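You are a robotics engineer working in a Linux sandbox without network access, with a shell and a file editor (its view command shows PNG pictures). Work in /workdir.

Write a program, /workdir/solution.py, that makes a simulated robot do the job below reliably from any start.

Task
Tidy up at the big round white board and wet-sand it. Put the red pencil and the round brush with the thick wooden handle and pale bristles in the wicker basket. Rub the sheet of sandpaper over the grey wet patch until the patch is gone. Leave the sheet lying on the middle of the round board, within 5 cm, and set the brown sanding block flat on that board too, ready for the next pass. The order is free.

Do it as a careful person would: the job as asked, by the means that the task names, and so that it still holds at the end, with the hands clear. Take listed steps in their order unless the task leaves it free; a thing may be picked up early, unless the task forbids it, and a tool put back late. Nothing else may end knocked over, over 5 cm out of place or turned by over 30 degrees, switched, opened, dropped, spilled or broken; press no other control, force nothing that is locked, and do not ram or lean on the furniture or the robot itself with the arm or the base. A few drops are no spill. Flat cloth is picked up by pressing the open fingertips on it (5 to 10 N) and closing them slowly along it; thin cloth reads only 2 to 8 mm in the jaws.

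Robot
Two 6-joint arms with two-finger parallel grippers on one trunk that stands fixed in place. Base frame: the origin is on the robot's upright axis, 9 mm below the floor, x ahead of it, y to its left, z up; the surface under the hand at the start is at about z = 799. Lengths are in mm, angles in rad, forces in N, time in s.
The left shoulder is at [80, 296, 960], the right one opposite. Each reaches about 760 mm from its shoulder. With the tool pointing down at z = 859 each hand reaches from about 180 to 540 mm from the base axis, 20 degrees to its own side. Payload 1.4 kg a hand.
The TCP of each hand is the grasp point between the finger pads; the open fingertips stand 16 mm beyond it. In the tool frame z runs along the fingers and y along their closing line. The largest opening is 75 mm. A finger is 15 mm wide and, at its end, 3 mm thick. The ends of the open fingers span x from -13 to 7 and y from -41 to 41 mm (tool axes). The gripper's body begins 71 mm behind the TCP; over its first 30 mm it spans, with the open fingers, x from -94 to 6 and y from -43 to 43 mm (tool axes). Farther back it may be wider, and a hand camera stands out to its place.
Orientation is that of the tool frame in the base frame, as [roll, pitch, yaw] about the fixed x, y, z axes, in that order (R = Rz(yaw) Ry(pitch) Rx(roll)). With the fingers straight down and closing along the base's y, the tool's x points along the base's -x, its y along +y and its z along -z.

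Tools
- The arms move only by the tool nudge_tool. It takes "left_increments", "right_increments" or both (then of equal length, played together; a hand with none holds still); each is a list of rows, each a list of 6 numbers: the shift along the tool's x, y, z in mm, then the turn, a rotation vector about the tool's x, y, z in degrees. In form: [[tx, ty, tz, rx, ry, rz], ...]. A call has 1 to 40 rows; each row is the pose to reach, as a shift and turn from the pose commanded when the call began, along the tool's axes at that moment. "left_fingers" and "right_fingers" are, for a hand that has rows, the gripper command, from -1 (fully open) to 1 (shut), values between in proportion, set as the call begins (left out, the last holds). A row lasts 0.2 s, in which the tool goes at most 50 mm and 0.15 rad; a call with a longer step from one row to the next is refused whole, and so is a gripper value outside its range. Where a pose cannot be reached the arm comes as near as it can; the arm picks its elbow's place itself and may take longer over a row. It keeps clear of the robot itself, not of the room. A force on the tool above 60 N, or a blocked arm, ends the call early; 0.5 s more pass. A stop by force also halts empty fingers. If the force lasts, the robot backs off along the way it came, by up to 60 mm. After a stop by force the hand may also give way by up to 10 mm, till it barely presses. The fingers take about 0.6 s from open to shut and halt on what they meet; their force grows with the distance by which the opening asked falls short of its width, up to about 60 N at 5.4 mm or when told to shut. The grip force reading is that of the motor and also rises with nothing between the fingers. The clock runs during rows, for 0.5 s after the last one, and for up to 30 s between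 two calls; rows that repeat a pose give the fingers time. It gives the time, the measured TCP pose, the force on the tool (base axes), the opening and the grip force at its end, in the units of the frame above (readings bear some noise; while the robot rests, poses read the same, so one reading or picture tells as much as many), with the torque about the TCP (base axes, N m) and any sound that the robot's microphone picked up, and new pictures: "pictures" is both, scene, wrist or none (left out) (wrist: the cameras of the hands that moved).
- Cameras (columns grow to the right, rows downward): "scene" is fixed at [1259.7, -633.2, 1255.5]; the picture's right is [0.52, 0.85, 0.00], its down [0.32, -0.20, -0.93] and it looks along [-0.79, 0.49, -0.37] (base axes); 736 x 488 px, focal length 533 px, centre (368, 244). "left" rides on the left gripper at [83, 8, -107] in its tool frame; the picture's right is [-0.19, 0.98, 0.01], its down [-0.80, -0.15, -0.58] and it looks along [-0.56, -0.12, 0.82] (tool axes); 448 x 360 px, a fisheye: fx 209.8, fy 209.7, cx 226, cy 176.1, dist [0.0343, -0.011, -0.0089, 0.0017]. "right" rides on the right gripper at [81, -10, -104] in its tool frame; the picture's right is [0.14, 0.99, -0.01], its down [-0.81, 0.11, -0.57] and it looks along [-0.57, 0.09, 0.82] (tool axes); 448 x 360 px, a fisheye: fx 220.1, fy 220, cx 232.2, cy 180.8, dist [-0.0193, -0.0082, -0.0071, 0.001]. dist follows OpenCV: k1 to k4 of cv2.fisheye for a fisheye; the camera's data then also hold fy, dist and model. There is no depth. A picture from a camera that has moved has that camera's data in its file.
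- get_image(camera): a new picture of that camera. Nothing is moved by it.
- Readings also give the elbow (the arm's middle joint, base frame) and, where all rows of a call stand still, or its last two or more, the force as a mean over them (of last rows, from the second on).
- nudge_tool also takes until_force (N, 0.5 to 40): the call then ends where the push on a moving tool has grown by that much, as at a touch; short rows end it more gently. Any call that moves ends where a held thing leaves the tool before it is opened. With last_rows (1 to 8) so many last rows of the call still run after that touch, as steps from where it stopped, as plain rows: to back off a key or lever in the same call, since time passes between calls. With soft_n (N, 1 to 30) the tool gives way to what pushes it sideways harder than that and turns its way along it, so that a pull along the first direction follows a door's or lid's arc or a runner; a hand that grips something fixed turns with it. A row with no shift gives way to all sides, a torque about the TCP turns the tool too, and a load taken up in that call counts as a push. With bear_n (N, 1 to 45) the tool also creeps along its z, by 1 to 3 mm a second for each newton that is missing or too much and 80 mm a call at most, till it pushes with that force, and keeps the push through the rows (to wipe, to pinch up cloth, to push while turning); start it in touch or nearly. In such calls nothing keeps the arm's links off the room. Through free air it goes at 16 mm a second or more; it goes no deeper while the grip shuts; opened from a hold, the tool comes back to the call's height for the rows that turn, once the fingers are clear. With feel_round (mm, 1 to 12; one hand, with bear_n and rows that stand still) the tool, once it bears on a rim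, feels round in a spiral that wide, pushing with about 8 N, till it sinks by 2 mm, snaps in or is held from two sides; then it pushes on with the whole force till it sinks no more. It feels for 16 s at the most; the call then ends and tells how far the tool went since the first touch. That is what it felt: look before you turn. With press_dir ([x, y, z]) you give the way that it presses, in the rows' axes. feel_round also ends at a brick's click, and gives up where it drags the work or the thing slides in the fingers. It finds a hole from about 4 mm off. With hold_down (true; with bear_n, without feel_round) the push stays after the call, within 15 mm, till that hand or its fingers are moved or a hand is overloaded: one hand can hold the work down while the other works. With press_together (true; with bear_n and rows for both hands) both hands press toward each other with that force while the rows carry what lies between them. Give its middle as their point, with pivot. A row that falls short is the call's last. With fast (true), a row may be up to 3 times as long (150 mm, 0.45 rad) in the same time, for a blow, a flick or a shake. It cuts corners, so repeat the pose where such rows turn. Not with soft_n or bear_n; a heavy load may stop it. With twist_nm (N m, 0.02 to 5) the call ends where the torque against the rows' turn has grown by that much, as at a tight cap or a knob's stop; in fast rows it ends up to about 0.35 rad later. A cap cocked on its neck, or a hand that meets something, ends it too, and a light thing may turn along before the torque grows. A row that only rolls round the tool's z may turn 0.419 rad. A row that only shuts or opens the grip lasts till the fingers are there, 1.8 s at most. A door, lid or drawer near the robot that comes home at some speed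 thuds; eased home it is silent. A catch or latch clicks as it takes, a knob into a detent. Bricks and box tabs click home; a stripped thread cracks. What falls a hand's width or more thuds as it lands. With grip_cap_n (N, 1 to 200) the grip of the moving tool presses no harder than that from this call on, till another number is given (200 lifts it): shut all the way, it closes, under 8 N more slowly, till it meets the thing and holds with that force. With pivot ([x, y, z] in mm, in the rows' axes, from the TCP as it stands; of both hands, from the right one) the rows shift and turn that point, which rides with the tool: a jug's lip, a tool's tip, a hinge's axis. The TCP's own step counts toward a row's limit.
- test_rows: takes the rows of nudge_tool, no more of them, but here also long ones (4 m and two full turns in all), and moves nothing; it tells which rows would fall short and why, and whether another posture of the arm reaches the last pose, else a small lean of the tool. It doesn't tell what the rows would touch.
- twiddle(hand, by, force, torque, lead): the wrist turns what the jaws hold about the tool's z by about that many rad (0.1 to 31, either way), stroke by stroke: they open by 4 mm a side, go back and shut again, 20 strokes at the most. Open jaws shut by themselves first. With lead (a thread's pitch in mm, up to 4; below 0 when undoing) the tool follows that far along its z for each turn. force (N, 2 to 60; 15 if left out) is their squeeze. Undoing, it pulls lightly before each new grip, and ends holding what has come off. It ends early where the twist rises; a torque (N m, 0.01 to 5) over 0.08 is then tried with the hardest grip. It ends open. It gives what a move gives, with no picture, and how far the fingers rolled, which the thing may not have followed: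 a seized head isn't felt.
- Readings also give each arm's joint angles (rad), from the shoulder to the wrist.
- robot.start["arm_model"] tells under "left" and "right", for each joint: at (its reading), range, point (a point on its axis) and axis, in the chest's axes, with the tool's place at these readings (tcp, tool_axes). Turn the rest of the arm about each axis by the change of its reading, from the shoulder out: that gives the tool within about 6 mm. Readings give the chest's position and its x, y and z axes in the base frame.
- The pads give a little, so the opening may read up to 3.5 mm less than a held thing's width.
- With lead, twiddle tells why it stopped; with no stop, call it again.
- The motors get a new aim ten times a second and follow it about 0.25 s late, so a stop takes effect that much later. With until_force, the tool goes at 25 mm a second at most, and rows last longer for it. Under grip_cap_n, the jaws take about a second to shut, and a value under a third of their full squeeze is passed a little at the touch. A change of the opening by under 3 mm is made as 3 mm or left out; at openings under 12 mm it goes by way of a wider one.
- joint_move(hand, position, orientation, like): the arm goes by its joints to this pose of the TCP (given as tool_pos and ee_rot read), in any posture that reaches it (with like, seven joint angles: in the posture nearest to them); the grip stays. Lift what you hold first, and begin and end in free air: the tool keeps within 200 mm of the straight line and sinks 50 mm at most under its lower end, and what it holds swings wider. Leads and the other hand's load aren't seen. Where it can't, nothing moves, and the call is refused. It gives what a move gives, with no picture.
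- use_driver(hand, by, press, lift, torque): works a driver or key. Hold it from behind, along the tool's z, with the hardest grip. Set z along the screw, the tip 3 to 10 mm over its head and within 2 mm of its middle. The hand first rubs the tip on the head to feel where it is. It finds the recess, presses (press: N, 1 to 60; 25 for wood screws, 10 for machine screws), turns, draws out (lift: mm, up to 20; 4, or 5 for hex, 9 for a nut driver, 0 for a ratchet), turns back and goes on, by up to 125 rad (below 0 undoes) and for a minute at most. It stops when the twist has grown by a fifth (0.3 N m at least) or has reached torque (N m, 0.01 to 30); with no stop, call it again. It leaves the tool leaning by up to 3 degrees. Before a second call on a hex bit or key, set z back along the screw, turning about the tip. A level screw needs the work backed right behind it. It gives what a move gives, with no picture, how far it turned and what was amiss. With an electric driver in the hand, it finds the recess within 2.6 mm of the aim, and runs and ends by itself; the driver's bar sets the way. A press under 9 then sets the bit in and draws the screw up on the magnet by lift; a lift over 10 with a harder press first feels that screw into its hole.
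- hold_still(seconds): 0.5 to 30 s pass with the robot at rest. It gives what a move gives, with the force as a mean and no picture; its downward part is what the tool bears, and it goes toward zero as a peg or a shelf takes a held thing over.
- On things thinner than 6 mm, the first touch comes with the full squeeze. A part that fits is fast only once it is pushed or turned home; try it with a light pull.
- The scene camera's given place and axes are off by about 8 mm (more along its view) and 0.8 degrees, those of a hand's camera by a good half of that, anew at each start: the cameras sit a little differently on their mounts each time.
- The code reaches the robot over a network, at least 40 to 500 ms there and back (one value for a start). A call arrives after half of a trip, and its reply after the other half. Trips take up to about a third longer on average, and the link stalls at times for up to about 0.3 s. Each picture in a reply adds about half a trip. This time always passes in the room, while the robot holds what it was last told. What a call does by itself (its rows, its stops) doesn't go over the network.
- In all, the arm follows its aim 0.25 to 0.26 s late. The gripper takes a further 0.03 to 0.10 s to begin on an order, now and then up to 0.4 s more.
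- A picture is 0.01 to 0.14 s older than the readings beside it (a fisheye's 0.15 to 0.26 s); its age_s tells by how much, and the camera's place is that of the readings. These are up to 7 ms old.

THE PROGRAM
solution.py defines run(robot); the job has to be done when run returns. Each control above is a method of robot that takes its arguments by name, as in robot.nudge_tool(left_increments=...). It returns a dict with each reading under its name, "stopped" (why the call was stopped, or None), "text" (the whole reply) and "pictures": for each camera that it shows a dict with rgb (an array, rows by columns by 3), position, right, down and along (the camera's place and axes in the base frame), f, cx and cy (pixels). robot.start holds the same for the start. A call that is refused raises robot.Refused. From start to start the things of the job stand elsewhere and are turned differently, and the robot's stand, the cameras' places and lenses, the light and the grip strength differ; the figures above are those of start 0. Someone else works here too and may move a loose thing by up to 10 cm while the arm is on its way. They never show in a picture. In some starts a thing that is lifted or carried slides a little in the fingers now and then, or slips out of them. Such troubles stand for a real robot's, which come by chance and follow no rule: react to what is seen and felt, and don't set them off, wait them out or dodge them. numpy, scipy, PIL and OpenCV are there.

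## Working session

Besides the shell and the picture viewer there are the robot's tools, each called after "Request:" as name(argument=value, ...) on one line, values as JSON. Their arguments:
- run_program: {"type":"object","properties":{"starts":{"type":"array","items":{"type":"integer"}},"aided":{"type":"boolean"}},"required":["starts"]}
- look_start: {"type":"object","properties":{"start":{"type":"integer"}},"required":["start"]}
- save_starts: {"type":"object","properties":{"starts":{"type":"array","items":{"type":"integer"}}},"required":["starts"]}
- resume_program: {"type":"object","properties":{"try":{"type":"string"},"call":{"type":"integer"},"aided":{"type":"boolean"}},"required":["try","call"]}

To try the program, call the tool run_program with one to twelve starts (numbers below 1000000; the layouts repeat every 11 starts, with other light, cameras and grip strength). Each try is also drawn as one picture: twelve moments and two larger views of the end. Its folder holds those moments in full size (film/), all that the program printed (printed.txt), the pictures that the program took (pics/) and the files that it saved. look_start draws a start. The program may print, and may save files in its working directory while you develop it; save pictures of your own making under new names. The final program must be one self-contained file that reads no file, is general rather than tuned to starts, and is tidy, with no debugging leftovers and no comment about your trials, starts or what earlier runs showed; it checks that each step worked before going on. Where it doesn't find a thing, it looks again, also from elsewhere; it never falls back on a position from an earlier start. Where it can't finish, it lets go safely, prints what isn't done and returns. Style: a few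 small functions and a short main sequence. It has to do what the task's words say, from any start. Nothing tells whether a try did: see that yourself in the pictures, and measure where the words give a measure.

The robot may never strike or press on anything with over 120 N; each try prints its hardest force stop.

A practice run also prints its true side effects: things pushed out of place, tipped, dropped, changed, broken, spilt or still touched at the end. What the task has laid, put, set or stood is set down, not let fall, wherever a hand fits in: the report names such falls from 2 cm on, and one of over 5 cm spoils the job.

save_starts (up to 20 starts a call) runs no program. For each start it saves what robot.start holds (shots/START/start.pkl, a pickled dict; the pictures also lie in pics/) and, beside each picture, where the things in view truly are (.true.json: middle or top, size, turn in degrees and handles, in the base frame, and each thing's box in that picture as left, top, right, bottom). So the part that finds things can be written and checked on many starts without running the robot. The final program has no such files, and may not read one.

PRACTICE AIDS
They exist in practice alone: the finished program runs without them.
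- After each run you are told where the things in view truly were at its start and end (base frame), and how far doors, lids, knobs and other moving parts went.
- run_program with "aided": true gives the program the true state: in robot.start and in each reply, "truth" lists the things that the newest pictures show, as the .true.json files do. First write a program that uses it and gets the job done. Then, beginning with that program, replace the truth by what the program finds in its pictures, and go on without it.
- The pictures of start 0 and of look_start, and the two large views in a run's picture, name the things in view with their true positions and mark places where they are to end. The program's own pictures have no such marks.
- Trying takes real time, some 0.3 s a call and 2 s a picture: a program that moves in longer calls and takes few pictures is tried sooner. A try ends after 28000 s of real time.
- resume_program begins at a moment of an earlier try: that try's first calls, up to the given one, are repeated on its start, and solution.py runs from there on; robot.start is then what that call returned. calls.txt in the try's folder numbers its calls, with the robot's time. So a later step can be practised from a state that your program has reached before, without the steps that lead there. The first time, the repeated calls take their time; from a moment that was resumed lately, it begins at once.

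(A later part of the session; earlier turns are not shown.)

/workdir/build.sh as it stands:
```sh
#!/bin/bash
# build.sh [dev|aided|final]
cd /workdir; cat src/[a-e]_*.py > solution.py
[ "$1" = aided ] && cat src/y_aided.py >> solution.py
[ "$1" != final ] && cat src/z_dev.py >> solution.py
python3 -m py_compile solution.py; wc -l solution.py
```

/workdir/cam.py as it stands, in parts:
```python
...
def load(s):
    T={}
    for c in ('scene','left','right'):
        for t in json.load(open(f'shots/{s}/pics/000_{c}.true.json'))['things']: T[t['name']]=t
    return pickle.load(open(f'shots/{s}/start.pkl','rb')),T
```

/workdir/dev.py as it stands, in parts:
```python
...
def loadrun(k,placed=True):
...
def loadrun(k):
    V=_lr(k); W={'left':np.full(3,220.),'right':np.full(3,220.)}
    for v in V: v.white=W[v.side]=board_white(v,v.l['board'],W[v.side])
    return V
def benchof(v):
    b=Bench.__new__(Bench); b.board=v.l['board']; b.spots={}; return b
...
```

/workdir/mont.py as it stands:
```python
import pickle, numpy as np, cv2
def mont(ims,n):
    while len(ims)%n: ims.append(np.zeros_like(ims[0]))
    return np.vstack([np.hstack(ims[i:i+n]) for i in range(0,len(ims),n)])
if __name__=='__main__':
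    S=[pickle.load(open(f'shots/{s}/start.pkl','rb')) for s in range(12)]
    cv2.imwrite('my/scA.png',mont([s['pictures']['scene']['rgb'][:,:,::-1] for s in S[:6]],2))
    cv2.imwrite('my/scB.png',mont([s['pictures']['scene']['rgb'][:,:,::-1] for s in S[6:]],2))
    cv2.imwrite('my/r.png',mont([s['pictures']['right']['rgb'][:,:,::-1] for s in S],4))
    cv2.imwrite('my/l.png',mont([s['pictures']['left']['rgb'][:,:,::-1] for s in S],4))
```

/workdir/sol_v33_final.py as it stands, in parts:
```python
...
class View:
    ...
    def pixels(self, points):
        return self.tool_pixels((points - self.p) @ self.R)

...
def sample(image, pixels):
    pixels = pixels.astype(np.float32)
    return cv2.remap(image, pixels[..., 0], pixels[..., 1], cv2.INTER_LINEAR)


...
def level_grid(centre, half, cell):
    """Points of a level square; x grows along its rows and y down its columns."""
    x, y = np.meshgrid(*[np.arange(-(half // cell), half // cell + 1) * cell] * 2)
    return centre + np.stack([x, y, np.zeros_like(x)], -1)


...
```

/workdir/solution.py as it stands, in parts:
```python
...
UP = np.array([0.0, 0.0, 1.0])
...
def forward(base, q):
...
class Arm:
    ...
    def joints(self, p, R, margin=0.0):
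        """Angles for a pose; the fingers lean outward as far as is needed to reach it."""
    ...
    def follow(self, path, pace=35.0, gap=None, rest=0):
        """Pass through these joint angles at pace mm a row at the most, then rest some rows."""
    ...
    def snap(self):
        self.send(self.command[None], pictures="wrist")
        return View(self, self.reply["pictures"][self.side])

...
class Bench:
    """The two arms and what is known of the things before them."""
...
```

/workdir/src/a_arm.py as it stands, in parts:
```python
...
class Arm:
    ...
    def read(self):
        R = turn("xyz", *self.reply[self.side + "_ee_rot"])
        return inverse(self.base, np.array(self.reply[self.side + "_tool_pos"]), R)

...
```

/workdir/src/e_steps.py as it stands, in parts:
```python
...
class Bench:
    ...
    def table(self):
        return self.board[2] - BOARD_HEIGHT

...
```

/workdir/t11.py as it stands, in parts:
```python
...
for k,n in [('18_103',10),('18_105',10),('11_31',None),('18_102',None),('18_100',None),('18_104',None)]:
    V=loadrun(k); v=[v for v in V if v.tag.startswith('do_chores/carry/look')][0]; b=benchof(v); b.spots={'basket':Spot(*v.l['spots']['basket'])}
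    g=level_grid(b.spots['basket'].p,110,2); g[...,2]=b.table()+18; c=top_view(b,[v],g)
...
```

```bash
cd /workdir && grep -n "home_in brush" -A22 runs/038_start2018/out.txt | sed 's/do_chores\///; s/carry\///' | cut -c1-200 | head -30; sed -n 50,70p runs/038_start2018/calls.txt | cut -c1-200; cat t62.py; cat t6.py
```

```text
81:# home_in brush right cost 8.5 [592.7 -81.2 813.5] zaxis [ 14.4  21.3 -50.9] pitch 25 draw None
82-  r fetch/pick/settle t100 [584.1 -79.3 873.8] e [ 0.5 -0.3  7.5] F [-2.3, -1.2, 1.0] w 64.0 
83-  r fetch/pick/sink t101 [584.8 -79.  870.5] e [ 1.  -0.1  9.3] F [0.3, 0.1, 2.2] w 64.0 
84-  r fetch/pick/sink t102 [584.3 -79.5 863.6] e [ 0.6 -0.6  7.3] F [4.4, 0.7, 1.3] w 64.0 
85-  r fetch/pick/sink t103 [583.7 -79.5 857.9] e [-0.8 -0.5  6.6] F [-7.1, -2.9, 0.0] w 64.0 
86-  r fetch/pick/sink t104 [585.4 -79.2 853.3] e [-0.5 -0.   7. ] F [-0.8, 0.3, 1.7] w 64.0 
87-  r fetch/pick/sink t105 [586.7 -78.8 848.5] e [-0.2  0.8  7.3] F [-0.5, 0.0, 2.0] w 64.0 
88-  r fetch/pick/sink t106 [587.2 -79.2 843.2] e [-0.5  1.   6.9] F [-9.5, -4.3, -1.3] w 64.0 
89-  r fetch/pick/sink t108 [588.5 -78.8 838.8] e [-0.3  1.9  7.6] F [2.0, -0.4, 0.7] w 64.0 
90-  r fetch/pick/sink t108 [590.  -79.2 835.4] e [0.5 2.3 9.2] F [0.1, -0.3, 1.7] w 64.0 
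91-  r fetch/pick/sink t110 [589.2 -79.7 828.1] e [-0.3  1.8  6.9] F [0.0, 0.7, 1.8] w 64.0 
92-  r fetch/pick/sink t111 [588.3 -80.7 821.7] e [-2.5  1.4  5.4] F [-4.2, -1.4, 0.4] w 64.0 
93-  r fetch/pick/sink t112 [588.5 -80.7 821.2] e [-4.4  1.7  9.9] F [-11.1, -3.4, 1.9] w 64.1 
94-  r fetch/pick/sink t113 [588.6 -80.6 821. ] e [-4.3  1.8 14.7] F [-3.9, -1.4, 4.2] w 64.1 
95-  r fetch/pick/grip t115 [592.  -81.  818.1] e [-0.9  1.4 11.9] F [-3.5, -0.4, 2.8] w 29.5 
96-  r fetch/pick t117 [580.7 -82.7 841.9] e [ -4.2  -3.3 -16.8] F [6.1, 1.8, -2.6] w 29.4 
97-  r deliver/travel t120 [592.4 -77.5 960.7] e [ 150.4 -115.2   15.4] F [3.2, 1.3, 2.0] w 0.0 ['stopped in row 5 (right hand): the held thing left the tool; the commanded pose is now the measured on
98-  r clear_hands/rise t122 [ 588.7  -79.1 1017.8] e [  0.2   0.  -11.3] F [9.4, 3.2, 3.7] w 0.0 
99-  r survey/park t126 [ 290.2 -422.2 1047.2] e [ 2.   2.5 -1.8] F [-0.5, 0.5, -0.3] w 0.0 
100-  l survey/sweep t130 [ 439.   101.3 1048.9] e [-0.6  3.3 -0.1] F [-8.4, 4.4, -7.4] w 75.0 
101-  l survey/sweep/snap t131 [ 439.3  101.  1049.1] e [-0.3  3.   0.1] F [-4.8, 1.8, -3.0] w 75.0 
102-  l survey/sweep t133 [ 405.3  293.2 1047.3] e [ 5.3 -0.9 -1.9] F [8.1, 0.2, 4.2] w 75.0 
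103-  l survey/sweep/snap t134 [ 404.9  293.6 1046.9] e [ 4.9 -0.5 -2.3] F [3.9, -0.3, 2.4] w 75.0 
--
138:# home_in brush right cost 6.0 [ 622.8 -106.3  818.1] zaxis [ 31.1  -3.3 -47.7] pitch 15 draw None
139-  r fetch/pick/settle t174 [593.2 -89.3 861.9] e [ -1.7  -1.9 -14.6] F [2.2, 0.6, -1.5] w 64.0 
140-  r fetch/pick/sink t175 [596.6 -90.  863.9] e [-4.3  0.2 -7.5] F [1.9, 0.9, -1.4] w 64.0 
141-  r fetch/pick/sink t176 [603.  -89.2 870.1] e [-2.1  3.1  3.8] F [-8.5, -3.1, -0.8] w 64.0 
142-  r fetch/pick/sink t177 [603.8 -90.8 864.5] e [-1.6  3.3  3.2] F [8.0, 4.1, 1.7] w 64.0 
143-  r fetch/pick/sink t178 [605.5 -93.7 861. ] e [-1.1  2.2  4.7] F [-3.8, -1.8, -0.2] w 64.0 
50 96.9 s nudge_tool
51 98.0 s nudge_tool
52 99.6 s nudge_tool
53 100.7 s nudge_tool
54 101.7 s nudge_tool
55 103.0 s nudge_tool
56 104.0 s nudge_tool
57 105.2 s nudge_tool
58 106.3 s nudge_tool
59 107.5 s nudge_tool
60 108.5 s nudge_tool
61 109.6 s nudge_tool
62 110.6 s nudge_tool
63 111.7 s nudge_tool
64 112.7 s nudge_tool
65 115.2 s nudge_tool
66 117.0 s nudge_tool
67 119.5 s nudge_tool
68 121.5 s nudge_tool
69 125.8 s nudge_tool
70 129.5 s nudge_tool
exec(open('dev.py').read())
import re
def held(k):
    """view with the brush in hand, assumed centre and axis (toward bristles) in the tool frame"""
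    V=loadrun(k); out=open(rundir(k)+'/out.txt').read().split('\n'); res=[]
    for i,v in enumerate(V):
        if 'deliver' in v.tag and 'home_in' in V[i-1].tag:
            j=[n for n,l in enumerate(out) if l.startswith('# search brush v%d '%(i-1))]
            if not j: continue
            j=j[0]; m=re.search(r'\[(.*?)\] (-?\d+) from',out[j]); sp=np.array(m[1].split(),float); yaw=np.radians(float(m[2]))
            pitch=np.radians(float(re.search(r'pitch (-?\d+)',out[j+1])[1]))
            g=[l for l in out[j:] if 'pick/grip' in l][0]; here=np.array(re.search(r'\[(.*?)\]',g)[1].split(),float)
            R=V[i-1].R; axis=downward(0.,pitch)[0]
            z=np.array(re.search(r'zaxis \[(.*?)\]',out[j+1])[1].split(),float)/57
            fl=0 if R[:,0]@heading(yaw)<0 else np.pi
            roll=np.arctan2(z@heading(yaw+fl+np.pi/2),-z[2]); R=downward(yaw+fl,pitch,roll)
            res.append((v,(sp-here)@R*[1,0,1],axis*(1 if fl==0 else -1),pitch))
    return res
if __name__=='__main__':
    ims=[]
    for d in sorted(sum([glob.glob('runs/%03d_start*'%int(a)) for a in sys.argv[1:]],[])):
        k=d[5:8]+'_'+d.split('start')[1]
        for v,c,ax,pitch in held(k):
            im=v.rgb[:,:,::-1].astype('uint8').copy(); up=downward(0.,pitch)[2]
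            for s,col in ((-89,(0,0,255)),(8,(0,255,0)),(40,(0,255,0)),(89,(255,0,0))):
                u=v.tool_pixels(c+ax*s+up*(19 if abs(s)<80 else 5)); cv2.circle(im,(int(u[0]),int(u[1])),3,col,-1)
            cv2.putText(im,f'{k} {-c@ax:.0f} p{pitch*57.3:.0f} w{v.opening:.0f}',(100,14),0,.5,(0,255,0),1); ims.append(im[:,95:355])
    cv2.imwrite('my/a.png',mont(ims,6))
exec(open('dev.py').read())
ims=[]
for a in sys.argv[1:]:
    k,ns=a.split(':'); V=loadrun(k)
    for i in map(int,ns.split(',')): ims.append(drawn(V[i],V[min(i+1,len(V)-1)].l['spots']))
cv2.imwrite('my/a.png',mont(ims,3))
```

```bash
cd /workdir && grep -h -B2 "left the tool" runs/0[23]*_start*/out.txt | sed 's/do_chores\///; s/carry\///' | cut -c1-150; grep -l "left the tool" runs/0*_start*/printed.txt | tr '\n' ' '
```

```text
  r fetch/pick/grip t102 [547.8 -72.9 819.7] e [ 4.3  3.2 10.6] F [1.5, 0.5, 2.7] w 27.8 
  r fetch/pick t104 [537.4 -77.  835.2] e [-3.7 -2.9 -9.9] F [-4.9, -3.2, -2.7] w 27.8 
  r deliver/travel t108 [365.2  93.3 941.6] e [-1.3 -0.6 -7.5] F [-0.6, -1.3, -0.5] w 0.0 ['stopped in row 16 (right hand): the held thing left the to
--
  r fetch/pick/grip t96 [564.1 -29.5 821.8] e [ 3.8  5.7 14.7] F [0.8, 0.4, 3.8] w 28.9 
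  r fetch/pick t98 [546.9 -35.4 841.4] e [ -1.9  -4.6 -15.6] F [-0.4, -1.6, -1.7] w 20.6 
  r deliver/travel t99 [551.4 -33.5 862.5] e [ 209.1 -168.3  -86.2] F [0.4, -0.7, -0.3] w 0.0 ['stopped in row 1 (right hand): the held thing left the
--
  r fetch/pick/sink t93 [541.8 -11.8 811.2] e [ 1.8  3.  19.1] F [5.9, 1.7, 4.5] w 64.5 
  r fetch/pick/grip t94 [536.2 -12.6 810. ] e [-3.8  2.2 17.7] F [-5.6, -2.0, 3.0] w 35.4 
  r fetch/pick t97 [540.2 -12.9 852.6] e [ 0.3 -0.2  0.5] F [2.8, 1.4, -0.3] w 0.0 ['stopped in row 6 (right hand): the held thing left the tool; the 
--
  r fetch/pick/grip t122 [598.3 -79.8 821.6] e [-1.2  3.5 14.2] F [3.0, 1.7, 5.7] w 29.6 
  r fetch/pick t124 [585.9 -82.8 842.1] e [ -5.5  -1.9 -17.8] F [4.0, 1.4, -3.3] w 29.6 
  r deliver/travel t126 [596.8 -79.9 983.5] e [ 157.1 -122.9   34.5] F [-3.3, -1.1, 0.5] w 0.0 ['stopped in row 7 (right hand): the held thing left th
--
  l fetch/pick/sink t169 [584.7 114.1 827. ] e [-6.  -1.6 16.2] F [-11.6, 3.9, 5.9] w 64.3 
  l fetch/pick/grip t170 [594.4 112.  827.1] e [ 3.7 -3.7 16.1] F [-8.8, 4.0, 2.2] w 36.0 
  l fetch/pick t173 [565.8 115.1 857.6] e [ 3.9  0.4 -5.3] F [-0.5, 0.5, -0.8] w 0.0 ['stopped in row 6 (left hand): the held thing left the tool; the
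--
  r fetch/pick/sink t251 [319.  -80.7 815.2] e [ 2.2 -0.9 15.1] F [-2.2, -1.5, 9.1] w 75.0 
  r fetch/pick/grip t252 [318.5 -84.2 814.4] e [ 1.8 -4.4 14.3] F [-1.0, -2.9, 9.8] w 62.1 
  r fetch/pick t255 [318.1 -86.6 851.1] e [-0.6 -2.9 -7.3] F [-0.5, -0.1, -0.3] w 0.0 ['stopped in row 5 (right hand): the held thing left the tool; t
--
  r fetch/pick/sink t105 [539.9 -26.1 818. ] e [ 2.4 -0.4 21.2] F [5.7, 3.5, 6.6] w 64.0 
  r fetch/pick/grip t107 [540.5 -24.4 814.1] e [ 3.   1.3 17.3] F [-0.4, 0.5, 2.6] w 23.5 
  r fetch/pick t109 [539.4 -25.7 859.2] e [5.4 1.5 5.4] F [1.4, 0.3, 0.6] w 0.0 ['stopped in row 5 (right hand): the held thing left the tool; the com
--
  r fetch/pick/sink t168 [605.8 -10.4 825.8] e [ 4.2  4.8 16.8] F [-5.3, -1.6, 2.4] w 63.6 
  r fetch/pick/grip t170 [607.8  -9.4 827.1] e [ 6.2  5.8 18.2] F [-4.2, -2.9, 3.0] w 23.0 
  r fetch/pick t172 [590.4 -16.2 824.9] e [  8.1   0.4 -32.1] F [-1.0, -0.8, 0.5] w 0.0 ['stopped in row 3 (right hand): the held thing left the tool;
--
  r fetch/pick/grip t461 [264.  -91.7 817.4] e [2.3 1.2 4.3] F [0.5, -0.5, 3.3] w 62.1 
  r fetch/pick t463 [260.7 -96.4 857.2] e [-3.5 -1.1 -4.3] F [0.1, 0.6, -3.0] w 62.0 
  r deliver/travel t465 [ 282.  -102.2  895.6] e [-174.5  420.3    1.4] F [-0.4, 1.0, 0.3] w 0.0 ['stopped in row 4 (right hand): the held thing left 
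--
  r fetch/pick/grip t144 [559.  -26.7 819.2] e [ 1.4  4.7 18. ] F [-0.7, 0.7, 3.6] w 33.0 
  r fetch/pick t146 [543.8 -31.4 839.3] e [ -2.9  -5.5 -16.7] F [0.3, -0.2, -2.8] w 33.0 
  r deliver/travel t148 [544.9 -26.5 963.6] e [ 194.8 -157.5   18.4] F [0.8, 0.9, 0.5] w 0.0 ['stopped in row 7 (right hand): the held thing left the 
--
  r fetch/pick/grip t115 [592.  -81.  818.1] e [-0.9  1.4 11.9] F [-3.5, -0.4, 2.8] w 29.5 
  r fetch/pick t117 [580.7 -82.7 841.9] e [ -4.2  -3.3 -16.8] F [6.1, 1.8, -2.6] w 29.4 
  r deliver/travel t120 [592.4 -77.5 960.7] e [ 150.4 -115.2   15.4] F [3.2, 1.3, 2.0] w 0.0 ['stopped in row 5 (right hand): the held thing left the 
runs/008_start1/printed.txt runs/011_start30/printed.txt runs/018_start106/printed.txt runs/022_start120/printed.txt runs/029_start147/printed.txt runs/030_start157/printed.txt runs/032_start181/printed.txt runs/033_start2002/printed.txt runs/034_start2009/printed.txt runs/038_start2006/printed.txt runs/038_start2016/printed.txt runs/038_start2017/printed.txt runs/038_start2018/printed.txt 
```

```bash
cd /workdir && bash build.sh dev && cat >> solution.py <<'EOF'

def _run(robot):
    b = Bench(robot); b.board = np.array([490., -388, 820]); a = b.right
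    a.snap()
    for i in range(2):
        a.follow([a.command], rest=20); a.snap()
    p, R = forward(a.base, a.command)
    for dz in (20, 50, 90, 130):
        a.follow([a.joints(p + UP * dz, R)], pace=10, rest=2); a.snap()
EOF
grep -n " 14[3-8]\." runs/038_start2017/calls.txt; grep -n " 10[4-9]\.\| 16[7-9]\.\| 17[0-2]\." runs/038_start2016/calls.txt
```

```text
1232 solution.py
87:87 144.5 s nudge_tool
88:88 146.2 s nudge_tool
89:89 148.1 s nudge_tool
67:67 104.7 s nudge_tool
68:68 106.7 s nudge_tool
69:69 108.7 s nudge_tool
102:102 167.2 s nudge_tool
103:103 168.1 s nudge_tool
104:104 170.2 s nudge_tool
105:105 171.9 s nudge_tool
```

Request:
resume_program(try="038_start2018", call=66)

```text
start 2018: the program ran to its end; ended at 136 s after 8 calls; force stops 0; side effects: none; picture: runs/039_start2018/film.png
truly, at the start (base frame, mm): pencil middle [522.0, -239.0, 828.0], turned -146.0 degrees; wicker basket middle [427.0, 73.0, 845.0], turned 96.0 degrees; round wax brush middle [609.0, -40.0, 818.0], turned 79.0 degrees; 220-grit sandpaper middle [381.0, -415.0, 825.0], its own corners [[439.0, -484.0, 825.0], [439.0, -344.0, 825.0], [324.0, -345.0, 825.0], [324.0, -485.0, 825.0]], 100% lying open; round board middle [496.0, -388.0, 812.0], turned 86.0 degrees; sanding block middle [350.0, -110.0, 814.0], turned 166.0 degrees; top coat tin middle [435.0, 370.0, 849.0], turned 66.0 degrees; wax tin middle [455.0, 333.0, 931.0], turned 78.0 degrees; wax tin lid middle [455.0, 333.0, 964.0], turned 78.0 degrees; wood primer tin lid middle [514.0, 295.0, 899.0], turned 44.0 degrees; wood primer tin middle [514.0, 295.0, 849.0], turned 44.0 degrees; dark wax jar lid middle [495.0, 476.0, 864.0], turned -91.0 degrees; dark wax jar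 middle [495.0, 476.0, 834.0], turned -91.0 degrees; teal paint jar lid middle [602.0, 407.0, 856.0], turned 103.0 degrees; teal paint jar middle [602.0, 407.0, 830.0], turned 103.0 degrees; dryer heat switch middle [385.0, -653.0, 819.0], slid to 14.0 (shut 0.0, open 14.0)
truly, at the end (base frame, mm): pencil middle [427.0, 77.0, 827.0], turned -60.0 degrees; wicker basket middle [425.0, 80.0, 845.0], turned 95.0 degrees; round wax brush middle [608.0, -79.0, 818.0], turned 72.0 degrees; 220-grit sandpaper middle [381.0, -415.0, 825.0], its own corners [[439.0, -484.0, 825.0], [439.0, -344.0, 825.0], [324.0, -345.0, 825.0], [324.0, -485.0, 825.0]], 100% lying open; round board middle [496.0, -388.0, 812.0], turned 86.0 degrees; sanding block middle [350.0, -110.0, 814.0], turned 166.0 degrees; portion cup lid middle [715.0, -66.0, 832.0], turned 86.0 degrees; portion cup middle [715.0, -66.0, 815.0], turned 86.0 degrees; spray bottle middle [694.0, 75.0, 876.0], turned 86.0 degrees; spray head middle [704.0, 75.0, 962.0], turned 86.0 degrees; wax tin lid middle [455.0, 333.0, 964.0], turned 78.0 degrees; spray trigger middle [729.0, 73.0, 943.0], turned to -0.0 degrees (shut 0.0, open 18.0); wax tin middle [455.0, 333.0, 931.0], turned 78.0 degrees; top coat tin middle [435.0, 370.0, 849.0], turned 66.0 degrees; dark wax jar lid middle [495.0, 476.0, 864.0], turned -91.0 degrees; wood primer tin lid middle [514.0, 295.0, 899.0], turned 44.0 degrees
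truly, parts that move: dryer heat switch slides from 0 (shut) to 14 (open) mm: 14 at the start, 14 to 14 on the way, 14 at the end; dryer speed switch slides from 0 (shut) to 14 (open) mm: 0 at the start, 0 to 0 on the way, 0 at the end; spray trigger turns from 0 (shut) to 18 (open) degrees: -0 at the start, -0 to -0 on the way, -0 at the end
CRASH Trouble('stopped in row 4 (right hand): the held thing left the tool; the commanded pose is now the measured one')
```

```bash
cd /workdir && cut -c1-170 runs/039_start2018/out.txt | head -12; ls runs/039_start2018/pics; python3 -c "
import cv2,glob
from mont import mont
cv2.imwrite('my/a.png',mont([cv2.imread(f) for f in sorted(glob.glob('runs/039_start2018/pics/*right.png'))][-6:],3))"
```

```text
  r snap t118 [587.4 -78.  845.3] e [ 0.   0.  -0.3] F [2.7, -0.9, -1.4] w 29.4 
  r  t123 [587.4 -78.  845.3] e [ 0.   0.  -0.3] F [1.9, 0.4, -2.7] w 29.4 
  r snap t124 [587.4 -78.  845.3] e [ 0.   0.  -0.3] F [2.2, 1.0, -2.8] w 29.4 
  r  t130 [587.4 -78.  845.3] e [ 0.   0.  -0.3] F [1.3, 0.8, -3.0] w 29.4 
  r snap t131 [587.4 -78.  845.3] e [ 0.   0.  -0.3] F [1.7, -0.5, -3.5] w 29.4 
  r  t133 [588.8 -77.1 874.9] e [1.4 0.9 9.3] F [5.7, 1.7, -1.4] w 29.4 
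  r snap t134 [588.6 -76.6 874.7] e [1.2 1.4 9.1] F [0.3, 0.0, -0.8] w 29.4 
  r  t136 [591.5 -76.3 907.6] e [ 4.1  1.7 12. ] F [5.7, 2.3, 1.5] w 0.0 ['stopped in row 4 (right hand): the held thing left the tool; the commanded pose is now the meas
Traceback (most recent call last):
  File "solution.py", line 1226, in run
    try: _run(robot)
         ~~~~^^^^^^^
085_right.json
085_right.png
088_right.json
088_right.png
091_right.json
091_right.png
094_right.json
094_right.png
```

View /workdir/my/a.png

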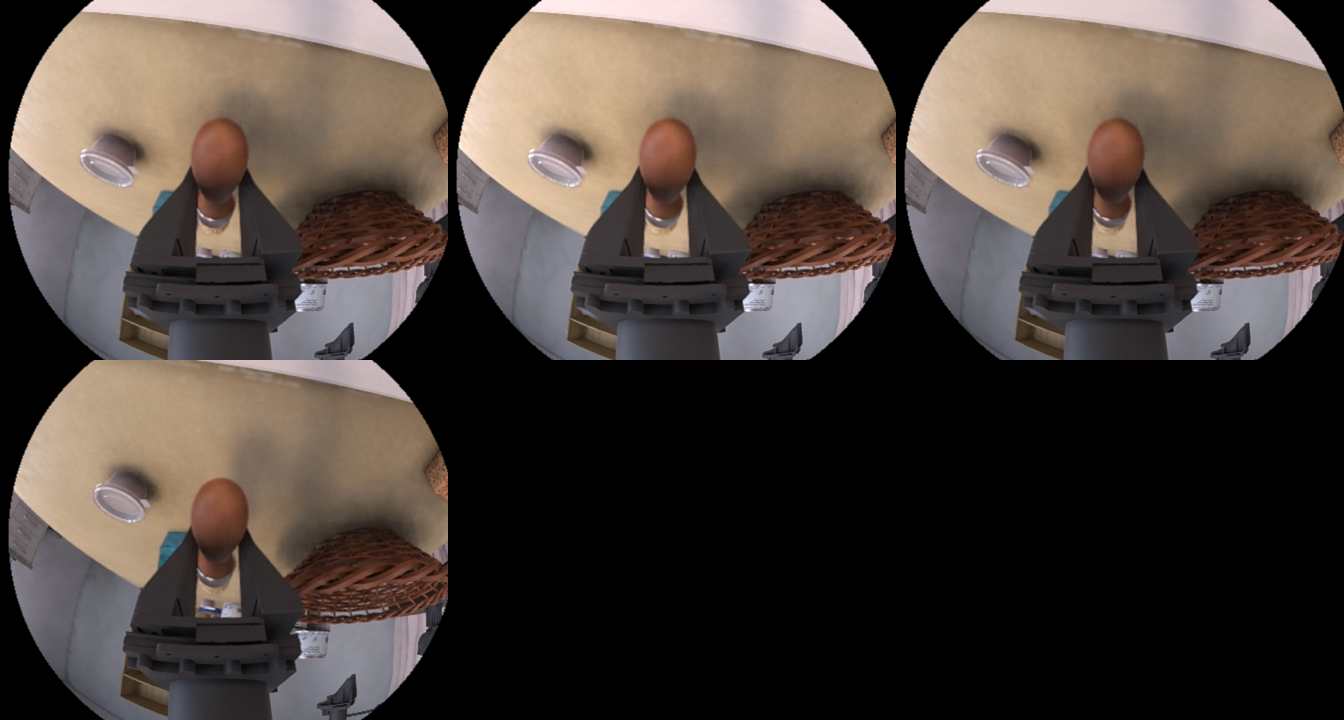

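```bash
cd /workdir && bash build.sh dev && ls runs | tail -3 && grep -n "def pick" -A22 src/e_steps.py && grep -n "def sink" -A26 src/a_arm.py && grep -h -o "\(paint\|portion\) cup middle \[[^]]*\]" -r runs/*/printed.txt | head; python3 - <<'EOF'
import glob,json
for d in sorted(glob.glob('/workdir/shots/*'),key=lambda s:int(s.split('/')[-1]))[:22]:
    T={}
    for f in glob.glob(d+'/pics/*.true.json'):
        j=json.load(open(f)); j=j if isinstance(j,list) else j.get('things',j)
        for t in j: T[t['name']]=t
    print(d.split('/')[-1],{n:(t.get('middle'),t.get('size')) for n,t in T.items() if ('cup' in n and 'lid' not in n) or n in('round wax brush',)}, T.get('spray bottle',{}).get('middle'))
EOF
```

```text
1232 solution.py
038_start2021
038_start2022
039_start2018
204:def pick(bench, arm, name, grasp):
205-    """Grip the thing and lift it a little. If it slides in the fingers, set it back."""
206-    _, p, R, _, way, item, _ = grasp
207-    lower_tip = abs(R[2, 1]) * (item.gap - np.mean(item.jaws)) / 2
208-    above = item.height - item.tips + lower_tip + 12
209-    arm.settle(p + way * above, R, (item.gap - item.width) / 6)
210-    below = 0 if item.tips else 20
211-    if arm.sink(p - way * below, R, way) - below > 23 - item.tips + lower_tip:
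212-        raise Trouble(f"the fingers did not get down beside the {name}")
213-    arm.grip(0)
214-    (here, attitude), width = arm.pose(), arm.opening()
215-    arm.load = Load(name, grasp, (bench.spots.pop(name).p - here) @ attitude * [1, 0, 1])
216-    if holding(arm):
217-        arm.follow([arm.joints(p + way * 45, R)], pace=12)
218-        if arm.opening() > 0.8 * width:
219-            return
220-    if holding(arm):
221-        arm.sink(here, R, way)
222-    let_go(arm)
223-    raise Trouble(f"the fingers got no firm hold on the {name}")
224-
225-
226-def fetch(bench, arm, name):
173:    def sink(self, p, R, way=UP, give=5.0):
174-        """Go on down toward p in small steps, steering onto the line that leaves p this way, till
175-        the hand is there, can reach no deeper, or stands still and trails its command by give mm
176-        more than in free air. Tells how far over p it is."""
177-        aim = forward(self.base, self.command + self.offset)[0]
178-        here, free_lag, stalls = self.pose()[0], 8.0, []
179-        for _ in range(40):
180-            if not stalls:
181-                aim += np.clip(0.4 * (p + way * (here - p)[2] - here), -4, 4)
182-            aim -= 5 * (UP if stalls else way)
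183-            try:
184-                self.follow([self.joints(aim, R)])
185-            except Trouble:
186-                break
187-            before, here = here, self.pose()[0]
188-            drop, lag = before[2] - here[2], here[2] - aim[2]
189-            if drop > 3.5:
190-                free_lag = np.clip(lag, 8, 14)
191-            stalls = stalls + [drop] if lag > free_lag + 1 else []
192-            stands = len(stalls) > 1 and sum(stalls[-2:]) < 2 and lag > free_lag + give
193-            if stands or lag > 28 or here[2] < p[2] + 2:
194-                break
195-        return self.pose()[0][2] - p[2]
196-
197-    def settle(self, p, R, within=2.0):
198-        """Go to a pose nearby and steer out the level error that the joints' friction leaves."""
199-        aim = p.copy()
0 {'round wax brush': (None, [178.0, 38.0, 38.0])} None
1 {'round wax brush': (None, [178.0, 38.0, 38.0])} None
2 {'round wax brush': (None, [178.0, 38.0, 38.0])} None
3 {'round wax brush': (None, [178.0, 38.0, 38.0])} None
4 {'round wax brush': (None, [178.0, 38.0, 38.0])} None
5 {'round wax brush': (None, [178.0, 38.0, 38.0])} None
6 {'round wax brush': (None, [178.0, 38.0, 38.0])} None
7 {'round wax brush': (None, [178.0, 38.0, 38.0])} None
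8 {'round wax brush': (None, [178.0, 38.0, 38.0])} None
9 {'round wax brush': (None, [178.0, 38.0, 38.0])} None
10 {'round wax brush': (None, [178.0, 38.0, 38.0])} None
11 {'round wax brush': (None, [178.0, 38.0, 38.0])} None
12 {'round wax brush': (None, [178.0, 38.0, 38.0])} None
13 {'round wax brush': (None, [178.0, 38.0, 38.0])} None
14 {'round wax brush': (None, [178.0, 38.0, 38.0])} None
15 {'round wax brush': (None, [178.0, 38.0, 38.0])} None
16 {'round wax brush': (None, [178.0, 38.0, 38.0])} None
17 {'round wax brush': (None, [178.0, 38.0, 38.0])} None
18 {'round wax brush': (None, [178.0, 38.0, 38.0])} None
19 {'round wax brush': (None, [178.0, 38.0, 38.0])} None
```

```bash
cd /workdir && python3 t6.py 38_2017:20,21,29,30,38,39 38_2016:13,22,31
```

```text
(no output)
```

View /workdir/my/a.png

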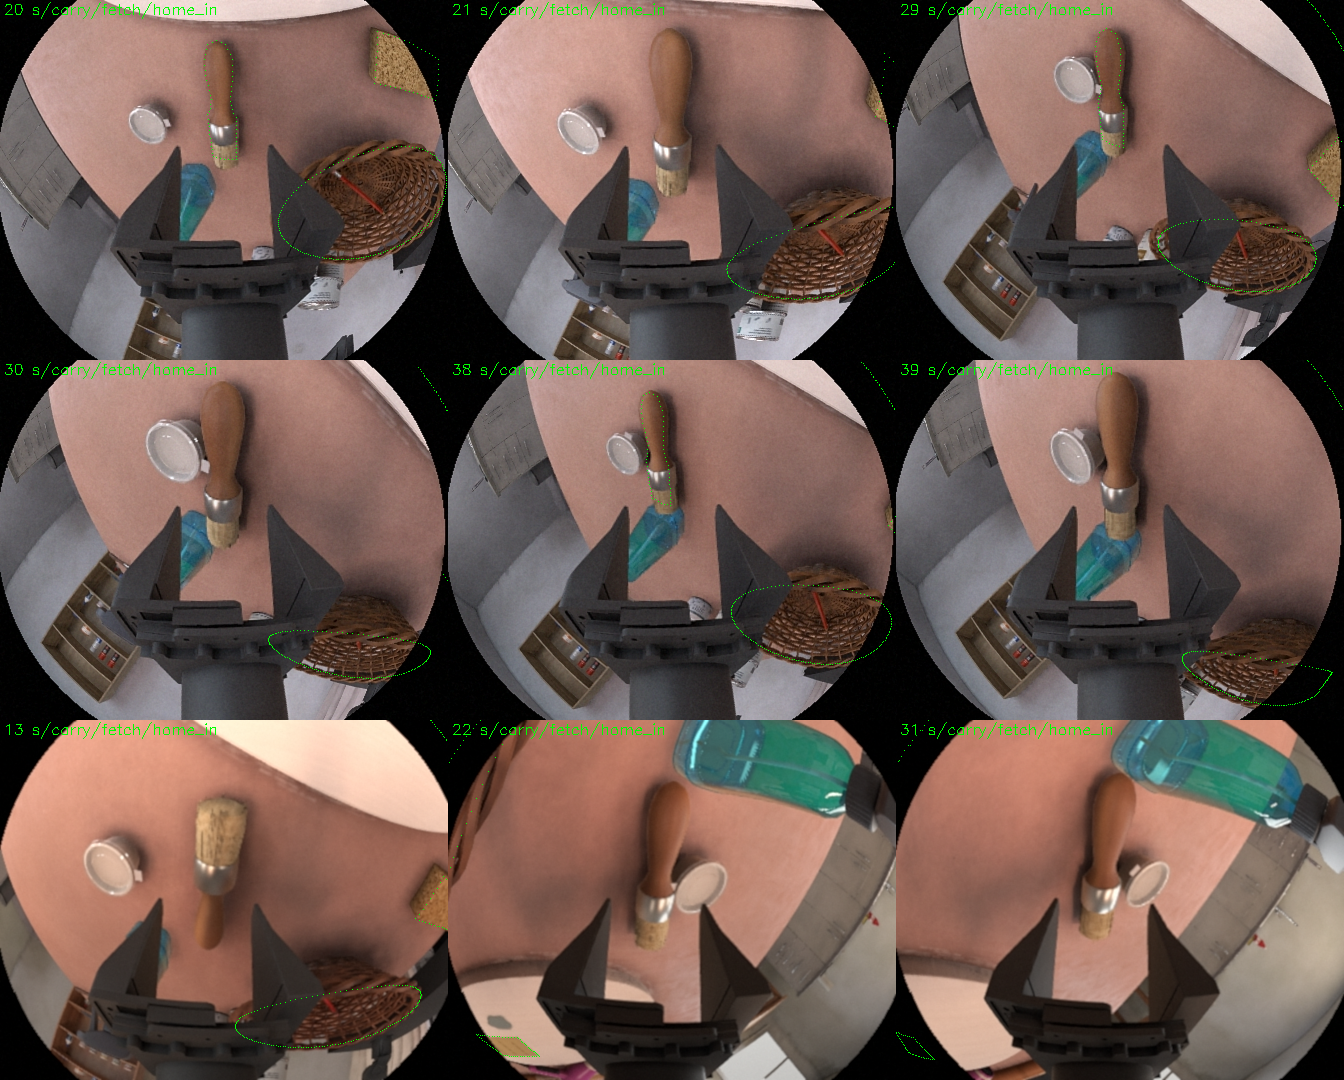

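```bash
cd /workdir && cat t65.py | head -30; cat fin.py; cat > t72.py <<'EOF'
exec(open('dev.py').read())
def rgbtop(views,points):
    total,weights=0,0
    for view in views:
        at,rays=view.pixels(points),view.eye-points
        w=sample(view.clear,at)*(rays[...,2]/np.linalg.norm(rays,axis=-1))**12
        total=total+w[...,None]*sample(view.rgb/view.white,at); weights=weights+w
    return np.clip(total/(weights[...,None]+1e-12)*230,0,255).astype('uint8')[:,:,::-1].copy()
if __name__=='__main__':
    ims=[]
    for d in sorted(glob.glob('runs/%03d_start*'%int(sys.argv[1]))):
        k=d[5:8]+'_'+d.split('start')[1]; V=loadrun(k); b=benchof(V[6]); s=V[7].l['spots']['brush'][0]
        pts=level_grid(np.r_[s[0]+50,s[1],b.table()+35],210,1.3); im=rgbtop(V[:7],pts); cv2.putText(im,k,(3,14),0,.5,(0,255,0),1); ims.append(im)
    cv2.imwrite('my/a.png',mont(ims,4))
EOF
python3 t72.py 38
```

```text
exec(open('dev.py').read())
import re
from multiprocessing import Pool
_fit=fit; ST={}
def fit(name,colours,runs,poses,unseen):
    r=_fit(name,colours,runs,poses,unseen)
    if ST.get('mask') is not None: r=r*(apart(poses,ST['mask'])>70)
    ST['m']=r.max(); return r
def setb(lo):
    CORK[0][:]=lo
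VAR=[[56,0.35,-0.85],[55,0.35,-1.05],[55,0.35,-1.25]]
def groups(V):
    G=[]
    for v in V:
        if 'sweep' in v.tag:
            if G and G[-1][-1].n==v.n-1 and len(G[-1])<7: G[-1].append(v)
            else: G.append([v])
    return G
def one(d):
    k=d[5:8]+'_'+d.split('start')[1]; V=loadrun(k); g=groups(V)[0]; b=benchof(g[-1]); sp={n:Spot(*s) for n,s in V[7].l['spots'].items() if n in LOOKS}
    if 'block' not in sp: return None
    b.spots={'basket':sp['basket']}; out=[]
    for lo in VAR:
        setb(lo); ST['mask']=None; s=search(b,g,'block',b.middle(),520); t=ST['m'] if s and apart(s.p,sp['block'].p)<10 else -1
        ST['mask']=sp['block'].p-b.middle(); search(b,g,'block',b.middle(),520); out+=[t,ST['m']]
    return k,out
if __name__=='__main__':
    np.set_printoptions(precision=2)
    V=loadrun('32_173'); G=groups(V)
    for lo in VAR:
exec(open('dev.py').read())
# final state of each try: board and basket from the last survey, patch zone from the last close view
ims=[]
for d in sorted(sum([glob.glob('runs/%03d_start*'%int(a)) for a in sys.argv[1:]],[])):
    k=d[5:8]+'_'+d.split('start')[1]; V=loadrun(k); b=benchof(V[-1]); row=[]
    def tv(vs,c,half,n=210):
        c=np.nan_to_num(top_view(b,vs,level_grid(c,half,half/(n/2))),nan=-9); g=c[...,2]; r=g+c[...,0]
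        return cv2.resize((np.exp(np.dstack([(r+g)/2-c[...,1],g,r]))*230).clip(0,255).astype('uint8').transpose(1,0,2)[::-1,::-1],(n,n))
    P=[v.l['spots']['patch'][0]-v.l['board'] for v in V if 'patch' in v.l['spots']]; P=P[0] if P else np.array([-60,115,0])
    row=[tv(V[-5:],b.board,250),tv(V[-5:],b.board+P,60),tv(V[-2:],np.r_[[v.l['spots']['basket'][0] for v in V if 'basket' in v.l['spots']][-1][:2],b.table()+25],160)]
    im=np.hstack(row); cv2.putText(im,k,(213,14),0,.5,(0,120,0),1); ims.append(im)
cv2.imwrite('my/a.png',mont(ims,2))
```

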